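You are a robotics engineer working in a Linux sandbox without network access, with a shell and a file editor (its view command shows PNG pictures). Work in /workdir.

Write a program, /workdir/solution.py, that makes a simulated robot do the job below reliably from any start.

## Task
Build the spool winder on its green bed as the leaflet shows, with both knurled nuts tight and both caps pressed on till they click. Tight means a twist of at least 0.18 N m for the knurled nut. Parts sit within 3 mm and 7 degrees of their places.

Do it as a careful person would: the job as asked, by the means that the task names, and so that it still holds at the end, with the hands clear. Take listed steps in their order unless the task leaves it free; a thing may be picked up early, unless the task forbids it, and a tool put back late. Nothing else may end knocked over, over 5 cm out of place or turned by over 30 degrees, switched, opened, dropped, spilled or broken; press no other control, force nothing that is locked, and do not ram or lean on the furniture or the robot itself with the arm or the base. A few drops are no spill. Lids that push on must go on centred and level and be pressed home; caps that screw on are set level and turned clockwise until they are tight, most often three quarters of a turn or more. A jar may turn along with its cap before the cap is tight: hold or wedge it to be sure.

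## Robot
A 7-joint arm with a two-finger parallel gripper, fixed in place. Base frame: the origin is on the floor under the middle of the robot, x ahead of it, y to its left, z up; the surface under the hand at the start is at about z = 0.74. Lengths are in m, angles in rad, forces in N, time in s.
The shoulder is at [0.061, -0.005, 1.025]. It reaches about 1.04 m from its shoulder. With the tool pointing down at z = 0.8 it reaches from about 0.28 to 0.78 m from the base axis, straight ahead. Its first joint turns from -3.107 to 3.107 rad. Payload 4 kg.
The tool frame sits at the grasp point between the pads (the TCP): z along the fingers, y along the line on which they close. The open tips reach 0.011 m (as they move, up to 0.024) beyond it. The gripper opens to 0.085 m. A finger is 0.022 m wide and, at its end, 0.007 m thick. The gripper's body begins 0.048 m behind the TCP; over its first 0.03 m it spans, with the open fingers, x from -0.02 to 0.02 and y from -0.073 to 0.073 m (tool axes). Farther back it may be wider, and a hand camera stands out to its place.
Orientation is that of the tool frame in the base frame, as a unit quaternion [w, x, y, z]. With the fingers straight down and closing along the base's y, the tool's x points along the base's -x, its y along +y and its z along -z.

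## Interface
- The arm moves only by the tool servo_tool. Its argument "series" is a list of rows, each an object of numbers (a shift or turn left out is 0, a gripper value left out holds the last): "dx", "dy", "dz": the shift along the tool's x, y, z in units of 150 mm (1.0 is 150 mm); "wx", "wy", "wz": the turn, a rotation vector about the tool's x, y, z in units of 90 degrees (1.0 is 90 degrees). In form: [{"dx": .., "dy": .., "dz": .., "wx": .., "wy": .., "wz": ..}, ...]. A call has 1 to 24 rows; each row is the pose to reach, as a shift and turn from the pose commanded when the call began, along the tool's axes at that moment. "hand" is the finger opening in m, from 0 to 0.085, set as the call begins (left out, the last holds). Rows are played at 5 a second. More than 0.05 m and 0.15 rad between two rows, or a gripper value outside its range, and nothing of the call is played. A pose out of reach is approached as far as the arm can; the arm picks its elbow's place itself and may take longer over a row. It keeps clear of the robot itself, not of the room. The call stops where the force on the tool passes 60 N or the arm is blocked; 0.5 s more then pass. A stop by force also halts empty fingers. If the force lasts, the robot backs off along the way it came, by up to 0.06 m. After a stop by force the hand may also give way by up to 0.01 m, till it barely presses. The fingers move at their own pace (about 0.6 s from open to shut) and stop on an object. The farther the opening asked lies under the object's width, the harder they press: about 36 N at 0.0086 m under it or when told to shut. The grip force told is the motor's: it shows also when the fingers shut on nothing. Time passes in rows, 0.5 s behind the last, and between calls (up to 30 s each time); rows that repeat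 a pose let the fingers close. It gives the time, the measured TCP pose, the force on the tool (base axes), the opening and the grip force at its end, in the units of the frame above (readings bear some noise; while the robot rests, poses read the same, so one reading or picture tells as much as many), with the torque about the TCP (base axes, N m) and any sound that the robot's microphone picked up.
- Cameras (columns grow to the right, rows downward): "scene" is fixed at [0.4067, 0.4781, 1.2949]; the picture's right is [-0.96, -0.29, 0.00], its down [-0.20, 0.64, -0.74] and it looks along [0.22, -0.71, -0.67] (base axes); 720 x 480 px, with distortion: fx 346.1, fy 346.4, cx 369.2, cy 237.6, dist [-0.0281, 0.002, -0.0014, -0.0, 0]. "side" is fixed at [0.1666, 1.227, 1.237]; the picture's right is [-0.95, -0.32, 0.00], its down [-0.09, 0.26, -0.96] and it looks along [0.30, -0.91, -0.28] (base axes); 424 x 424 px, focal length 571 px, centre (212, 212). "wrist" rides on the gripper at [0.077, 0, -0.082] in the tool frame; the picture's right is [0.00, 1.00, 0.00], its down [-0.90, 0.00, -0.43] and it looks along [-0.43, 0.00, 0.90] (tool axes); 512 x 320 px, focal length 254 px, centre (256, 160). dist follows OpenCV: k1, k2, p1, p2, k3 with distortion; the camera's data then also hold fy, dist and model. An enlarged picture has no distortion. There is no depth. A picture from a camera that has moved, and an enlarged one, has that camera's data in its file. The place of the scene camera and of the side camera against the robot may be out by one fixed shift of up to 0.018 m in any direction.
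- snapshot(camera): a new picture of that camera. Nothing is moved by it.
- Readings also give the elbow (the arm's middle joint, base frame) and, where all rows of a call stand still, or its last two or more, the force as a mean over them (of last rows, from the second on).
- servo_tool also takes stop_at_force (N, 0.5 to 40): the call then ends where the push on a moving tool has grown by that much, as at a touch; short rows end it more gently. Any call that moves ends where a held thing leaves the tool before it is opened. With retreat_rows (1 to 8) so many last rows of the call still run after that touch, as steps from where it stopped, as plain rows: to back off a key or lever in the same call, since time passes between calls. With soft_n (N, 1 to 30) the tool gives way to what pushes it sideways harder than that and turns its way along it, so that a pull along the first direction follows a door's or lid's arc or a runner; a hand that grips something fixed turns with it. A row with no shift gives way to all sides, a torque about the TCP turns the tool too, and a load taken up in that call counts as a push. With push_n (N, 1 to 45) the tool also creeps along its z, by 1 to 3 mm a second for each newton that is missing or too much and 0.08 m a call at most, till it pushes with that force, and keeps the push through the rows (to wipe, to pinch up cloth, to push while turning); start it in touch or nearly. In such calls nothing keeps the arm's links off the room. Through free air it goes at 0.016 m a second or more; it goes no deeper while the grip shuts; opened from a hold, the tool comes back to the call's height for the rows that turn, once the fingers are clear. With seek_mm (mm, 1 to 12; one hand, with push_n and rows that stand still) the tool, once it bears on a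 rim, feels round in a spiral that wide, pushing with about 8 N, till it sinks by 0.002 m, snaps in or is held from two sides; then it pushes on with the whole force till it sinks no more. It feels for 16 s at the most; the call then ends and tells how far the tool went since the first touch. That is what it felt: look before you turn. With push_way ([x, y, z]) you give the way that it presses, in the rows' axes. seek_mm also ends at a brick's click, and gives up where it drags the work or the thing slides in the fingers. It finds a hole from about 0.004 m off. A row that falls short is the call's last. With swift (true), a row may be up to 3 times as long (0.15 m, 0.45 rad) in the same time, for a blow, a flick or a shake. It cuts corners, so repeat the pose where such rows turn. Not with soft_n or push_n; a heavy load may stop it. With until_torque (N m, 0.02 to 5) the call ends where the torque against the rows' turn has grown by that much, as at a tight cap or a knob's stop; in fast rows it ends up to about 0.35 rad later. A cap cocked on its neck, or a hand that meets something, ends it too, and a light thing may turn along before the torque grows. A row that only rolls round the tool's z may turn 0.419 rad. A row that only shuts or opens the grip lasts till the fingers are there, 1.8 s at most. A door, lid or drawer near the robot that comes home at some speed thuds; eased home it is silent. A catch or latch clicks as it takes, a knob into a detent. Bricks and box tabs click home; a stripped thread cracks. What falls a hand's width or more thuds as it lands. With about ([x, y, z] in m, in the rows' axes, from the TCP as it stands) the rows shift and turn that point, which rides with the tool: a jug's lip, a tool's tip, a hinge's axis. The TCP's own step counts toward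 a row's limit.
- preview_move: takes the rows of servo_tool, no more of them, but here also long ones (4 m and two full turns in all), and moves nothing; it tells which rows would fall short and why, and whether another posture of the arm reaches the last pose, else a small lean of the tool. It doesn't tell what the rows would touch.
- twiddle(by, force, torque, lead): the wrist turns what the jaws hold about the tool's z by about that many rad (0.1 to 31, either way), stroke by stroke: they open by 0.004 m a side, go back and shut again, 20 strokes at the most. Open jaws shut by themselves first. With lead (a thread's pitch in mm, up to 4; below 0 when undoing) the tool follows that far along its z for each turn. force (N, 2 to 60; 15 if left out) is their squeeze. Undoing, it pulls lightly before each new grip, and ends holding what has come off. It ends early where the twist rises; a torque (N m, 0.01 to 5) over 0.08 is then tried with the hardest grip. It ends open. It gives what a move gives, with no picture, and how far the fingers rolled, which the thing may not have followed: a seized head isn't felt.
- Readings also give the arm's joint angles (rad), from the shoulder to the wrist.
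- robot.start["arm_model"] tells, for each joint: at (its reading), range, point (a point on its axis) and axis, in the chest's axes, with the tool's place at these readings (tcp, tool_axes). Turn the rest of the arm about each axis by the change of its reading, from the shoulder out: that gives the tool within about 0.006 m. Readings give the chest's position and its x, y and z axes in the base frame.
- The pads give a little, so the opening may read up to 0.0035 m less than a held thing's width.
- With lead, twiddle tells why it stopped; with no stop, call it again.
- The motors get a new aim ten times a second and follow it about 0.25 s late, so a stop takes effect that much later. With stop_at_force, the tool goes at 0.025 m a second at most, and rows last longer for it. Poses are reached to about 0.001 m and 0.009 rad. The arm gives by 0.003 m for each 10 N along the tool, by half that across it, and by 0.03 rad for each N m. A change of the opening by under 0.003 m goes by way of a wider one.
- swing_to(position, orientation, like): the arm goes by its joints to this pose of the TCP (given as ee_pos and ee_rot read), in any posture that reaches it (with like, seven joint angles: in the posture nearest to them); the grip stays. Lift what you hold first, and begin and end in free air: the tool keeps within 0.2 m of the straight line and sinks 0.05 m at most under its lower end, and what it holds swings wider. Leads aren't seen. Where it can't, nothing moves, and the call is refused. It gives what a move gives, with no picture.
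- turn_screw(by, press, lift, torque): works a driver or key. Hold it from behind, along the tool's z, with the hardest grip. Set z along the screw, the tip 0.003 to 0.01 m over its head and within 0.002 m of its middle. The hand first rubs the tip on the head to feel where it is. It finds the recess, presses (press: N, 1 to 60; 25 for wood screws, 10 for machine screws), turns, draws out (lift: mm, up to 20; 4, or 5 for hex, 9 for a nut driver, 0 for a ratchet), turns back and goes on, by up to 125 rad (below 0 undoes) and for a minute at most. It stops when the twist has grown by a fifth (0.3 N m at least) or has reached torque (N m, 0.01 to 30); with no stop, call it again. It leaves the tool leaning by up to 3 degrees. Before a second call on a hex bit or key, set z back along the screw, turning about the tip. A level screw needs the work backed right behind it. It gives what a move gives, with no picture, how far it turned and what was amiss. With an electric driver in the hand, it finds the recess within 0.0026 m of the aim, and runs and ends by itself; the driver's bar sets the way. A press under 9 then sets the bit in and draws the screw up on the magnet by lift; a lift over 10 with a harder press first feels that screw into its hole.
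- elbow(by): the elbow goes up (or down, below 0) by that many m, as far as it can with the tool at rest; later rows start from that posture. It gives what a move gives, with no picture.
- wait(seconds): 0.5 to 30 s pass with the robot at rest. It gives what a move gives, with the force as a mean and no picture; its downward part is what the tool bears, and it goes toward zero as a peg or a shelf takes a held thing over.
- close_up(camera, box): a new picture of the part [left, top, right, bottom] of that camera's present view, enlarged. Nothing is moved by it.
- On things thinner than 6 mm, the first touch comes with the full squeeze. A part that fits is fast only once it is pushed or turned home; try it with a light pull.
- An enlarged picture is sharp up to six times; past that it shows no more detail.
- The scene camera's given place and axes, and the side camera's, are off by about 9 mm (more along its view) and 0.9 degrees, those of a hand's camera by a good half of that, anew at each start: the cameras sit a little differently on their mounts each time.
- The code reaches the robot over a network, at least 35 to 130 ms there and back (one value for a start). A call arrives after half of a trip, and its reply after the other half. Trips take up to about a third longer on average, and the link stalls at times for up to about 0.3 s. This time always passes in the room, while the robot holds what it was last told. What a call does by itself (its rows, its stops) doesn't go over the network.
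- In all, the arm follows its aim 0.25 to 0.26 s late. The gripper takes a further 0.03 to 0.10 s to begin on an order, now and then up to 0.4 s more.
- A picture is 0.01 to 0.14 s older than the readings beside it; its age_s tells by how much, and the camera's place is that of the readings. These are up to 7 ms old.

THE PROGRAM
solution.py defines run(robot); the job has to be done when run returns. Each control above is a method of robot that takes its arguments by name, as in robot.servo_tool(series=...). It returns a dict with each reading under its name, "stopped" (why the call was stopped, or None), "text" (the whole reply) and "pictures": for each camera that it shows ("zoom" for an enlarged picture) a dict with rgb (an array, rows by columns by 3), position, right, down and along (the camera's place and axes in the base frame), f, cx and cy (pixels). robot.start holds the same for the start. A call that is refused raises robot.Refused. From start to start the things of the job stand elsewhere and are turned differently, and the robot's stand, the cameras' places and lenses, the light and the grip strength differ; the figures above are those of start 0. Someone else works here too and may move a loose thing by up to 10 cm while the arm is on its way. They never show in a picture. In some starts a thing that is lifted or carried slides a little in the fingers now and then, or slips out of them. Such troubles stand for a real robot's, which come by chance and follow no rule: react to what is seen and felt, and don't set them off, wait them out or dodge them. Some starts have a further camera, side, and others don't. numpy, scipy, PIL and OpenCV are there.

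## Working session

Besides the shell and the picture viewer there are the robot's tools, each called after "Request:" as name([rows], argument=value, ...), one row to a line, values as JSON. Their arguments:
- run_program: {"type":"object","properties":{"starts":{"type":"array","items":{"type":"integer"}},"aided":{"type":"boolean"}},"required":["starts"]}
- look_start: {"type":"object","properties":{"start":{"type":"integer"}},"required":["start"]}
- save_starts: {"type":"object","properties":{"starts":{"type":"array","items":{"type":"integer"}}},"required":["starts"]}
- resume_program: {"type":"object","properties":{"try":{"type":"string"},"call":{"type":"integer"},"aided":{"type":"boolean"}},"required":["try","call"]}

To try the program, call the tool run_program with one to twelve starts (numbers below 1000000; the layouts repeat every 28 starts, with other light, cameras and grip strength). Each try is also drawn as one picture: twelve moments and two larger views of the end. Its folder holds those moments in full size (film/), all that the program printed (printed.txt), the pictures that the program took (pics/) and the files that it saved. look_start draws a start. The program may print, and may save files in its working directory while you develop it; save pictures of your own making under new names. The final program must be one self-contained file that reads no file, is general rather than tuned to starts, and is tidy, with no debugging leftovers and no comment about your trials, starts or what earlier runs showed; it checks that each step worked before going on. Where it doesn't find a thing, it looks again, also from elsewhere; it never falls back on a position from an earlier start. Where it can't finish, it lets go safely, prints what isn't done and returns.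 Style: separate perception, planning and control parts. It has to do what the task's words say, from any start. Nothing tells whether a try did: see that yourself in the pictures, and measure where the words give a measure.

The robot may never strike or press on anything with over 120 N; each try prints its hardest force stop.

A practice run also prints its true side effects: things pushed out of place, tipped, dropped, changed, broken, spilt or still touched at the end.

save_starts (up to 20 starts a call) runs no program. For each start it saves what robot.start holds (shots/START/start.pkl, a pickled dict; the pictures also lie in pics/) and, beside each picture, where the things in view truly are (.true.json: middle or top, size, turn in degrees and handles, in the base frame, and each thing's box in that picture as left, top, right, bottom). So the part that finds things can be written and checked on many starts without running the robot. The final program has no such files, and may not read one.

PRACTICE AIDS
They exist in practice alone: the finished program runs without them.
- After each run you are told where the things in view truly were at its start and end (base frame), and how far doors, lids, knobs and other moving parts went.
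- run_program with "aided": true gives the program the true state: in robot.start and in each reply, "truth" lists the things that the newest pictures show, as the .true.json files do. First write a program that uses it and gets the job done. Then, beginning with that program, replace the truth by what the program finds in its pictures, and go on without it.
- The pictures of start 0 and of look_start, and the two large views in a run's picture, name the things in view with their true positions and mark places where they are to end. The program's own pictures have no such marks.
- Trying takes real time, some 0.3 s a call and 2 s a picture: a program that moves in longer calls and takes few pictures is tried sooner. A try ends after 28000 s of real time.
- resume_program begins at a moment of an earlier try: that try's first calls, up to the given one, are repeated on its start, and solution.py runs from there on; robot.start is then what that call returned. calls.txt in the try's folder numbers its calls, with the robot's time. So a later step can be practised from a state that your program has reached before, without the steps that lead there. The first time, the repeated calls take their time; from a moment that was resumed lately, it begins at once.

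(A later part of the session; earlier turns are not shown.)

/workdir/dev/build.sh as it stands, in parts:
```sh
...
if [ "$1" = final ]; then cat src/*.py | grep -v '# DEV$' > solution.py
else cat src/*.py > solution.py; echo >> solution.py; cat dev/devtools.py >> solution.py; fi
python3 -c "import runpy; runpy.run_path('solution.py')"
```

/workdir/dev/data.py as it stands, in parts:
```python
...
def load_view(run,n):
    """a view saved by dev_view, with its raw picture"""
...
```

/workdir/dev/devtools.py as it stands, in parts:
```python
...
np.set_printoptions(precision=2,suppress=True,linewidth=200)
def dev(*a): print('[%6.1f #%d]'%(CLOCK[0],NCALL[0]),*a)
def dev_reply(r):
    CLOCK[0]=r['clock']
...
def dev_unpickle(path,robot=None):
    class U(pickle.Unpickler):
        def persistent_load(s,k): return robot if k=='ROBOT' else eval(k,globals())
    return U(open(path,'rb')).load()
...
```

Request:
run_program(starts=[12,15,19], aided=true)

```text
start 12: the program ran to its end; ended at 88 s after 59 calls; force stops 0; side effects: none; picture: runs/017_start12/film.png
truly, at the start (base frame, m): large gear middle [0.464, 0.037, 0.767], turned 165.0 degrees; medium gear middle [0.384, -0.166, 0.748], turned -135.0 degrees; spindle gear middle [0.63, 0.046, 0.777], turned -100.0 degrees; gear bridge middle [0.69, -0.17, 0.756], turned -90.0 degrees; spacer middle [0.811, -0.481, 0.748], turned 68.0 degrees; spacer middle [0.45, -0.11, 0.748], turned 160.0 degrees; crank handle middle [0.66, 0.161, 0.76], turned -66.0 degrees; bare spool middle [0.575, -0.53, 0.76], turned -21.0 degrees; thread guide middle [0.69, -0.455, 0.774], turned -90.0 degrees; cone disc middle [0.328, -0.338, 0.745], turned -144.0 degrees; silk cone middle [0.411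, -0.439, 0.777], turned 67.0 degrees; knurled nut middle [0.73, -0.406, 0.747], turned 134.0 degrees; knurled nut middle [0.618, -0.419, 0.747], turned -60.0 degrees; crank cap middle [0.661, -0.357, 0.747], turned -150.0 degrees; spool cap middle [0.41, -0.282, 0.747], turned -71.0 degrees
truly, at the end (base frame, m): large gear middle [0.464, 0.037, 0.767], turned 165.0 degrees; medium gear middle [0.384, -0.166, 0.748], turned -135.0 degrees; spindle gear middle [0.63, 0.046, 0.777], turned -100.0 degrees; gear bridge middle [0.69, -0.17, 0.756], turned -90.0 degrees; spacer middle [0.811, -0.481, 0.748], turned 68.0 degrees; spacer middle [0.45, -0.11, 0.748], turned 160.0 degrees; crank handle middle [0.66, 0.161, 0.76], turned -66.0 degrees; bare spool middle [0.575, -0.53, 0.76], turned -21.0 degrees; thread guide middle [0.69, -0.455, 0.774], turned -90.0 degrees; cone disc middle [0.328, -0.338, 0.745], turned -144.0 degrees; silk cone middle [0.411, -0.439, 0.777], turned 67.0 degrees; knurled nut middle [0.73, -0.406, 0.747], turned 134.0 degrees; knurled nut middle [0.618, -0.419, 0.747], turned -60.0 degrees; crank cap middle [0.661, -0.357, 0.747], turned -150.0 degrees; spool cap middle [0.41, -0.282, 0.747], turned -71.0 degrees; steel thimble middle [0.655, 0.225, 0.751], turned -90.0 degrees
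0.11 -0.11] bed [ 530.18 -114.34  739.89] rot [  0.     0.   -89.73] 0.97 8
[  37.3 #20] id crank cap 0.89 [ 0.73 -0.41] ['knurled nut 0.94 0.90', 'crank cap 0.83 0.43', 'thread guide 0.54 0.34'] -> knurled nut err[1 1 0] y0 t0
[  37.3 #21] id medium gear 0.89 [ 0.39 -0.17] ['medium gear 0.87 0.93'] -> medium gear err[1 0 0] y-0 t0
[  37.3 #22] id crank cap 0.86 [ 0.62 -0.42] ['knurled nut 0.93 0.95', 'crank cap 0.84 0.44'] -> knurled nut err[2 1 0] y0 t0
[  37.3 #23] id crank cap 0.83 [ 0.66 -0.36] ['crank cap 0.96 0.98', 'knurled nut 0.72 0.34', 'thread guide 0.62 0.31'] -> crank cap err[2 1 1] y0 t0
[  37.3 #24] id spindle gear 0.72 [0.63 0.05] ['spindle gear 0.81 0.81'] -> spindle gear err[0 1 0] y0 t0
[  37.3 #25] id spacer 0.63 [ 0.45 -0.11] ['spacer 0.94 0.98'] -> spacer err[0 0 0] y0 t0
[  37.3 #26] id thread guide 0.62 [ 0.66 -0.34] [] -> None 
[  37.3 #27] id thread guide 0.62 [ 0.69 -0.45] ['thread guide 0.75 0.69', 'bare spool 0.42 0.14'] -> thread guide err[2 1 0] y1 t0
[  37.3 #28] id large gear 0.57 [0.47 0.05] ['large gear 0.58 0.92'] -> large gear err[-1  0  0] y0 t0
[  37.3 #29] id silk cone 0.45 [ 0.43 -0.42] ['silk cone 0.50 0.43'] -> None 
[  37.3 #30] id spool cap 0.45 [ 0.41 -0.28] ['spool cap 0.56 1.00'] -> spool cap err[1 0 0] y0 t0
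[  37.3 #31] id gear bridge 0.39 [ 0.69 -0.2 ] [] -> None 
[  45.9 #34] id gear bridge 0.91 [ 0.69 -0.17] [] -> None 
[  45.9 #35] id spacer 0.65 [ 0.81 -0.48] ['spacer 0.94 0.87'] -> spacer err[1 1 0] y0 t0
[  45.9 #36] id bare spool 0.32 [ 0.69 -0.45] ['bare spool 0.47 0.29'] -> None 
[  52.0 #39] id silk cone 0.85 [ 0.41 -0.44] ['silk cone 0.95 0.83'] -> silk cone err[ 2  1 -1] y0 t0
[  52.0 #40] id cone disc 0.84 [ 0.33 -0.34] ['cone disc 0.93 0.94', 'crank handle 0.57 0.08'] -> cone disc err[2 0 0] y0 t0
[  52.0 #41] id crank handle 0.70 [ 0.17 -0.04] [] -> None 
[  57.8 #44] id bare spool 0.80 [ 0.58 -0.53] ['bare spool 0.94 0.84'] -> bare spool err[2 1 0] y0 t0
[  61.5 #46] skip [-0.15 -0.15  0.36] True
[  66.5 #49] id crank handle 0.75 [0.66 0.16] ['crank handle 0.88 0.95'] -> crank handle err[0 1 0] y-0 t0
[  66.5 #50] id gear bridge 0.72 [ 0.69 -0.17] [] -> None 
[  71.3 #53] id gear bridge 0.91 [ 0.69 -0.17] ['gear bridge 0.89 1.00'] -> gear bridge err[1 1 0] y0 t0
[  71.3 #53] skip [-0.15  0.15  0.36] True
[  79.0 #56] skip [ 0.19 -0.3   0.36] False
[  79.0 #56] skip [-0.15 -0.3   0.36] True
[  79.0 #56] skip [0.02 0.3  0.36] True
[  87.6 #59] skip [-0.15  0.3   0.36] True
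FOUND 15 lacks []

start 15: the program ran to its end; ended at 80 s after 57 calls; force stops 0; side effects: none; picture: runs/017_start15/film.png
truly, at the start (base frame, m): large gear middle [0.493, 0.152, 0.767], turned 147.0 degrees; medium gear middle [0.63, 0.351, 0.748], turned -83.0 degrees; spindle gear middle [0.702, 0.346, 0.777], turned -20.0 degrees; gear bridge middle [0.79, 0.13, 0.756], turned -90.0 degrees; spacer middle [0.669, -0.19, 0.748], turned -80.0 degrees; spacer middle [0.681, -0.03, 0.748], turned -132.0 degrees; crank handle middle [0.484, 0.393, 0.76], turned -111.0 degrees; bare spool middle [0.518, -0.195, 0.76], turned 38.0 degrees; thread guide middle [0.79, -0.155, 0.774], turned -90.0 degrees; cone disc middle [0.738, -0.216, 0.745], turned -17.0 degrees; silk cone middle [0.629, -0.099, 0.777], turned 153.0 degrees; knurled nut middle [0.713, -0.14, 0.747], turned -40.0 degrees; knurled nut middle [0.457, 0.063, 0.747], turned -43.0 degrees; crank cap middle [0.862, -0.206, 0.747], turned 140.0 degrees; spool cap middle [0.631, -0.036, 0.747], turned -80.0 degrees
truly, at the end (base frame, m): large gear middle [0.493, 0.152, 0.767], turned 147.0 degrees; medium gear middle [0.63, 0.351, 0.748], turned -83.0 degrees; spindle gear middle [0.702, 0.346, 0.777], turned -20.0 degrees; gear bridge middle [0.79, 0.13, 0.756], turned -90.0 degrees; spacer middle [0.669, -0.19, 0.748], turned -80.0 degrees; spacer middle [0.681, -0.03, 0.748], turned -132.0 degrees; crank handle middle [0.484, 0.393, 0.76], turned -111.0 degrees; bare spool middle [0.518, -0.195, 0.76], turned 38.0 degrees; thread guide middle [0.79, -0.155, 0.774], turned -90.0 degrees; cone disc middle [0.738, -0.216, 0.745], turned -17.0 degrees; silk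 cone middle [0.629, -0.099, 0.777], turned 153.0 degrees; knurled nut middle [0.713, -0.14, 0.747], turned -40.0 degrees; knurled nut middle [0.457, 0.063, 0.747], turned -43.0 degrees; crank cap middle [0.862, -0.206, 0.747], turned 140.0 degrees; spool cap middle [0.631, -0.036, 0.747], turned -80.0 degrees
65] 0.98 8
[  35.6 #20] id crank cap 0.92 [ 0.72 -0.14] ['knurled nut 0.94 0.94', 'crank cap 0.84 0.45'] -> knurled nut err[2 0 0] y0 t0
[  35.6 #21] id gear bridge 0.87 [0.79 0.13] ['gear bridge 0.85 1.00'] -> gear bridge err[0 1 0] y0 t0
[  35.6 #22] id crank cap 0.87 [0.46 0.06] ['knurled nut 0.94 0.95', 'crank cap 0.84 0.46', 'thread guide 0.58 0.24'] -> knurled nut err[ 1 -1  0] y0 t0
[  35.6 #23] id large gear 0.85 [0.5  0.15] ['large gear 0.85 0.93'] -> large gear err[ 1 -2  0] y1 t0
[  35.6 #24] id silk cone 0.84 [ 0.63 -0.1 ] ['silk cone 0.94 0.81'] -> silk cone err[ 1 -1 -1] y0 t0
[  35.6 #25] id spool cap 0.83 [ 0.63 -0.04] ['spool cap 0.95 1.00'] -> spool cap err[1 0 0] y0 t0
[  35.6 #26] id medium gear 0.82 [0.63 0.35] ['medium gear 0.86 0.99'] -> medium gear err[-1 -1  0] y0 t0
[  35.6 #27] id spindle gear 0.72 [0.7  0.35] ['spindle gear 0.80 0.83'] -> spindle gear err[-1  0  0] y1 t0
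[  35.6 #28] id spacer 0.66 [ 0.67 -0.19] ['spacer 0.94 0.81'] -> spacer err[3 0 0] y0 t0
[  35.6 #29] id thread guide 0.65 [ 0.79 -0.15] ['thread guide 0.75 0.74', 'bare spool 0.42 0.18'] -> thread guide err[2 0 0] y1 t0
[  35.6 #30] id crank handle 0.63 [ 0.73 -0.22] ['crank handle 0.61 0.22'] -> None 
[  35.6 #31] id spacer 0.61 [ 0.68 -0.03] ['spacer 0.88 0.88'] -> spacer err[ 2 -1  0] y0 t0
[  35.6 #32] id crank cap 0.54 [ 0.8  -0.18] [] -> None 
[  35.6 #33] id bare spool 0.38 [ 0.53 -0.18] ['bare spool 0.45 0.18'] -> None 
[  45.7 #36] id crank cap 0.84 [ 0.86 -0.2 ] ['crank cap 0.96 0.99', 'knurled nut 0.75 0.39'] -> crank cap err[2 0 1] y0 t0
[  45.7 #37] id cone disc 0.82 [ 0.74 -0.21] ['cone disc 0.92 0.88', 'crank handle 0.59 0.17'] -> cone disc err[3 0 0] y0 t0
[  45.7 #38] id bare spool 0.32 [ 0.79 -0.15] ['bare spool 0.49 0.32'] -> None 
[  51.8 #41] id crank handle 0.79 [0.48 0.39] ['crank handle 0.85 0.93'] -> crank handle err[-1 -1  0] y0 t0
[  51.8 #42] id bare spool 0.57 [ 0.52 -0.18] ['bare spool 0.62 0.27'] -> None 
[  56.6 #45] id bare spool 0.37 [ 0.78 -0.15] ['bare spool 0.48 0.33'] -> None 
[  60.1 #48] id bare spool 0.32 [ 0.79 -0.15] ['bare spool 0.49 0.39'] -> None 
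[  60.1 #48] skip [-0.15 -0.15  0.36] True
[  65.6 #50] skip [0.19 0.15 0.36] False
[  65.6 #50] skip [-0.15  0.15  0.36] True
[  71.5 #53] id bare spool 0.78 [ 0.52 -0.2 ] ['bare spool 0.91 0.86'] -> bare spool err[ 0 -1  0] y0 t0
[  79.8 #57] skip [0.02 0.3  0.36] True
[  79.8 #57] skip [0.19 0.3  0.36] False
[  79.8 #57] skip [-0.15  0.3   0.36] True
FOUND 15 lacks []

start 19: the program ran to its end; ended at 76 s after 53 calls; force stops 0; side effects: none; picture: runs/017_start19/film.png
truly, at the start (base frame, m): large gear middle [0.396, 0.272, 0.767], turned 22.0 degrees; medium gear middle [0.468, 0.371, 0.748], turned -127.0 degrees; spindle gear middle [0.471, 0.138, 0.777], turned -167.0 degrees; gear bridge middle [0.69, 0.13, 0.756], turned -90.0 degrees; spacer middle [0.371, 0.15, 0.748], turned -143.0 degrees; spacer middle [0.665, -0.191, 0.748], turned 143.0 degrees; crank handle middle [0.654, 0.415, 0.76], turned 62.0 degrees; bare spool middle [0.427, -0.024, 0.76], turned 48.0 degrees; thread guide middle [0.69, -0.155, 0.774], turned -90.0 degrees; cone disc middle [0.518, -0.189, 0.745], turned -100.0 degrees; silk cone middle [0.663, -0.047, 0.777], turned -1.0 degrees; knurled nut middle [0.742, -0.12, 0.747], turned -154.0 degrees; knurled nut middle [0.508, -0.084, 0.747], turned -98.0 degrees; crank cap middle [0.636, 0.074, 0.747], turned 11.0 degrees; spool cap middle [0.392, 0.109, 0.747], turned -54.0 degrees
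truly, at the end (base frame, m): large gear middle [0.396, 0.272, 0.767], turned 22.0 degrees; medium gear middle [0.468, 0.371, 0.748], turned -127.0 degrees; spindle gear middle [0.471, 0.138, 0.777], turned -167.0 degrees; gear bridge middle [0.69, 0.13, 0.756], turned -90.0 degrees; spacer middle [0.371, 0.15, 0.748], turned -143.0 degrees; spacer middle [0.665, -0.191, 0.748], turned 143.0 degrees; crank handle middle [0.654, 0.415, 0.76], turned 62.0 degrees; bare spool middle [0.427, -0.024, 0.76], turned 48.0 degrees; thread guide middle [0.69, -0.155, 0.774], turned -90.0 degrees; cone disc middle [0.518, -0.189, 0.745], turned -100.0 degrees; silk cone middle [0.663, -0.047, 0.777], turned -1.0 degrees; knurled nut middle [0.742, -0.12, 0.747], turned -154.0 degrees; knurled nut middle [0.508, -0.084, 0.747], turned -98.0 degrees; crank cap middle [0.636, 0.074, 0.747], turned 11.0 degrees; spool cap middle [0.392, 0.109, 0.747], turned -54.0 degrees; spool winder leaflet middle [0.873, 0.129, 0.873], turned -87.0 degrees
7 #17] mount [ 2.2  -1.57  3.91] rot [-0.2   0.03  0.01] bed [529.45 185.42 739.98] rot [  0.     0.   -89.44] 0.97 8
[  37.1 #20] id crank cap 0.95 [ 0.51 -0.09] ['knurled nut 0.95 0.92', 'crank cap 0.82 0.36', 'thread guide 0.58 0.26'] -> knurled nut err[ 2 -1  0] y0 t0
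[  37.1 #21] id crank cap 0.92 [0.64 0.07] ['crank cap 0.95 0.98', 'thread guide 0.77 0.41', 'knurled nut 0.69 0.50'] -> crank cap err[0 1 1] y0 t0
[  37.1 #22] id silk cone 0.88 [ 0.66 -0.05] ['silk cone 0.94 0.86'] -> silk cone err[ 2  0 -1] y0 t0
[  37.1 #23] id spool cap 0.88 [0.39 0.11] ['spool cap 0.96 1.00'] -> spool cap err[ 0 -2  0] y0 t0
[  37.1 #24] id cone disc 0.86 [ 0.52 -0.19] ['cone disc 0.95 0.92', 'crank handle 0.55 0.19'] -> cone disc err[ 3 -1  0] y0 t0
[  37.1 #25] id spindle gear 0.83 [0.47 0.14] ['spindle gear 0.72 0.88', 'spool cap 0.61 0.45'] -> spindle gear err[ 0 -1  0] y1 t0
[  37.1 #26] id medium gear 0.82 [0.47 0.37] ['medium gear 0.86 0.97'] -> medium gear err[-3 -2  0] y0 t0
[  37.1 #27] id crank handle 0.74 [0.65 0.42] ['crank handle 0.74 0.91'] -> crank handle err[-3  1  0] y0 t0
[  37.1 #28] id spacer 0.72 [ 0.67 -0.19] ['spacer 0.95 0.86'] -> spacer err[3 1 0] y0 t0
[  37.1 #29] id spacer 0.67 [0.37 0.15] ['spacer 0.95 0.89'] -> spacer err[ 0 -2  0] y0 t0
[  37.1 #30] id thread guide 0.65 [ 0.69 -0.15] ['thread guide 0.76 0.76', 'bare spool 0.40 0.18'] -> thread guide err[3 1 0] y1 t0
[  37.1 #31] id large gear 0.52 [0.4  0.27] ['large gear 0.53 0.95'] -> large gear err[-1 -2  0] y1 t0
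[  37.1 #32] id knurled nut 0.51 [ 0.7  -0.17] [] -> None 
[  37.1 #33] id gear bridge 0.41 [0.69 0.1 ] [] -> None 
[  47.1 #36] id knurled nut 0.72 [ 0.75 -0.12] ['knurled nut 0.95 0.92', 'crank cap 0.83 0.38', 'thread guide 0.55 0.16'] -> knurled nut err[ 2 -1  0] y0 t0
[  47.1 #37] id gear bridge 0.69 [0.69 0.13] [] -> None 
[  47.1 #38] id bare spool 0.33 [ 0.69 -0.15] ['bare spool 0.47 0.35'] -> None 
[  53.1 #41] id bare spool 0.80 [ 0.43 -0.02] ['bare spool 0.93 0.87'] -> bare spool err[2 0 0] y0 t0
[  60.1 #45] skip [-0.15 -0.15  0.36] True
[  65.2 #48] id gear bridge 0.78 [0.69 0.13] [] -> None 
[  68.9 #51] id gear bridge 0.89 [0.69 0.13] ['gear bridge 0.88 1.00'] -> gear bridge err[1 0 0] y1 t0
[  68.9 #51] skip [-0.15  0.15  0.36] True
[  68.9 #51] skip [ 0.02 -0.3   0.36] True
[  75.7 #53] skip [-0.15 -0.3   0.36] True
[  75.7 #53] skip [0.02 0.3  0.36] True
[  75.7 #53] skip [0.19 0.3  0.36] False
[  75.7 #53] skip [-0.15  0.3   0.36] True
FOUND 15 lacks []
```

```bash
cd /workdir; python3 - <<'E'
s=open('dev/devtools.py').read()
s=s.replace("def dev(*a): print('[%6.1f #%d]'%(CLOCK[0],NCALL[0]),*a)","def dev(*a):\n    with open('log.txt','a') as f: print('[%d #%d]'%(CLOCK[0],NCALL[0]),*a,file=f)")
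open('dev/devtools.py','w').write(s)
import cv2,numpy as np
r=lambda f:cv2.resize(cv2.imread(f),(480,300))
top=np.hstack([r('runs/017_start12/v0034.jpg'),r('runs/017_start19/v0037.jpg'),r('runs/017_start19/v0051.jpg')])
m=np.hstack([cv2.resize(cv2.imread(f'runs/017_start{n}/map.png'),(480,320),interpolation=cv2.INTER_AREA) for n in (12,15,19)])
cv2.imwrite('/tmp/m.png',np.vstack([top,m]))
E
```

```text
(no output)
```

View /tmp/m.png

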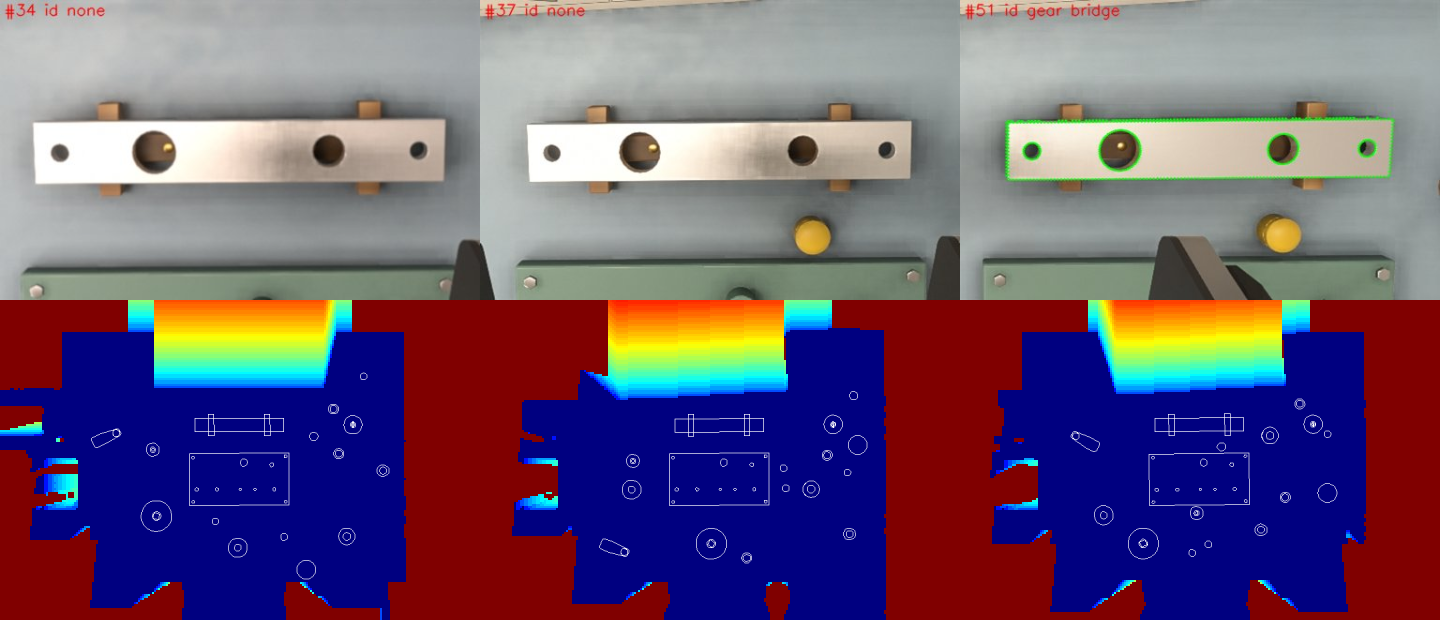

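```bash
cd /workdir; cat >> dev/data.py <<'E'
def load(run,n):
    """view saved by dev_view from its jpg-free raw picture, plus the saved dict"""
    d=pickle.load(open(f'{run}/v{n:04d}.pkl','rb')); v,pose=load_view(run,n); v.tint=d.get('tint'); return v,pose,d
PAL=np.array([(230,200,160),(90,170,90),(255,255,255),(170,230,250),(20,20,20),(40,60,120),(90,150,210),(0,215,255),(0,0,220),(220,80,0),(180,0,140)],np.uint8)
E
python3 - <<'E'
exec(open('/workdir/dev/data.py').read())
ims=[]
for run,n in (('runs/017_start12',34),('runs/017_start19',37),('runs/017_start19',31)):
    v,_,d=load(run,n); ims.append(PAL[v.paint])
    c=v.colour-v.tint
    if n!=31: print(c[160,[60,130,260,290,320,400]].round(2).tolist(),'table',c[40,250])
sc=dev_unpickle.__globals__
import io
class U(pickle.Unpickler):
    def persistent_load(s,k): return None if k=='ROBOT' else eval(k,S)
maps=[]
for n in (12,15,19):
    scout,_=U(open(glob.glob(f'runs/017_start{n}/ck_*')[0],'rb')).load()
    h=scout.scene.surroundings.height; maps.append(cv2.resize(cv2.applyColorMap((np.sqrt(h/50)*255).astype(np.uint8),2)[::-1,::-1],(512,320),interpolation=0))
    print((h[:,120]==0).argmax())
cv2.imwrite('/tmp/m.png',cv2.resize(np.vstack([np.hstack(ims),np.hstack(maps)]),None,fx=0.7,fy=0.7,interpolation=cv2.INTER_AREA))
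E
```

```text
[[0.07999999821186066, -0.05000000074505806, -0.800000011920929], [0.019999999552965164, -0.009999999776482582, 0.33000001311302185], [0.11999999731779099, -0.09000000357627869, 0.15000000596046448], [0.11999999731779099, -0.09000000357627869, -0.029999999329447746], [0.12999999523162842, -0.10000000149011612, -0.20999999344348907], [0.10999999940395355, -0.09000000357627869, -0.029999999329447746]] table [ 0.   -0.   -0.01]
[[0.03999999910593033, 0.0, 0.3499999940395355], [0.03999999910593033, 0.0, 0.3499999940395355], [0.11999999731779099, -0.09000000357627869, 0.1599999964237213], [0.11999999731779099, -0.09000000357627869, -0.019999999552965164], [0.11999999731779099, -0.09000000357627869, -0.14000000059604645], [0.10999999940395355, -0.09000000357627869, 0.019999999552965164]] table [ 0.01 -0.   -0.03]
0
0
0
```

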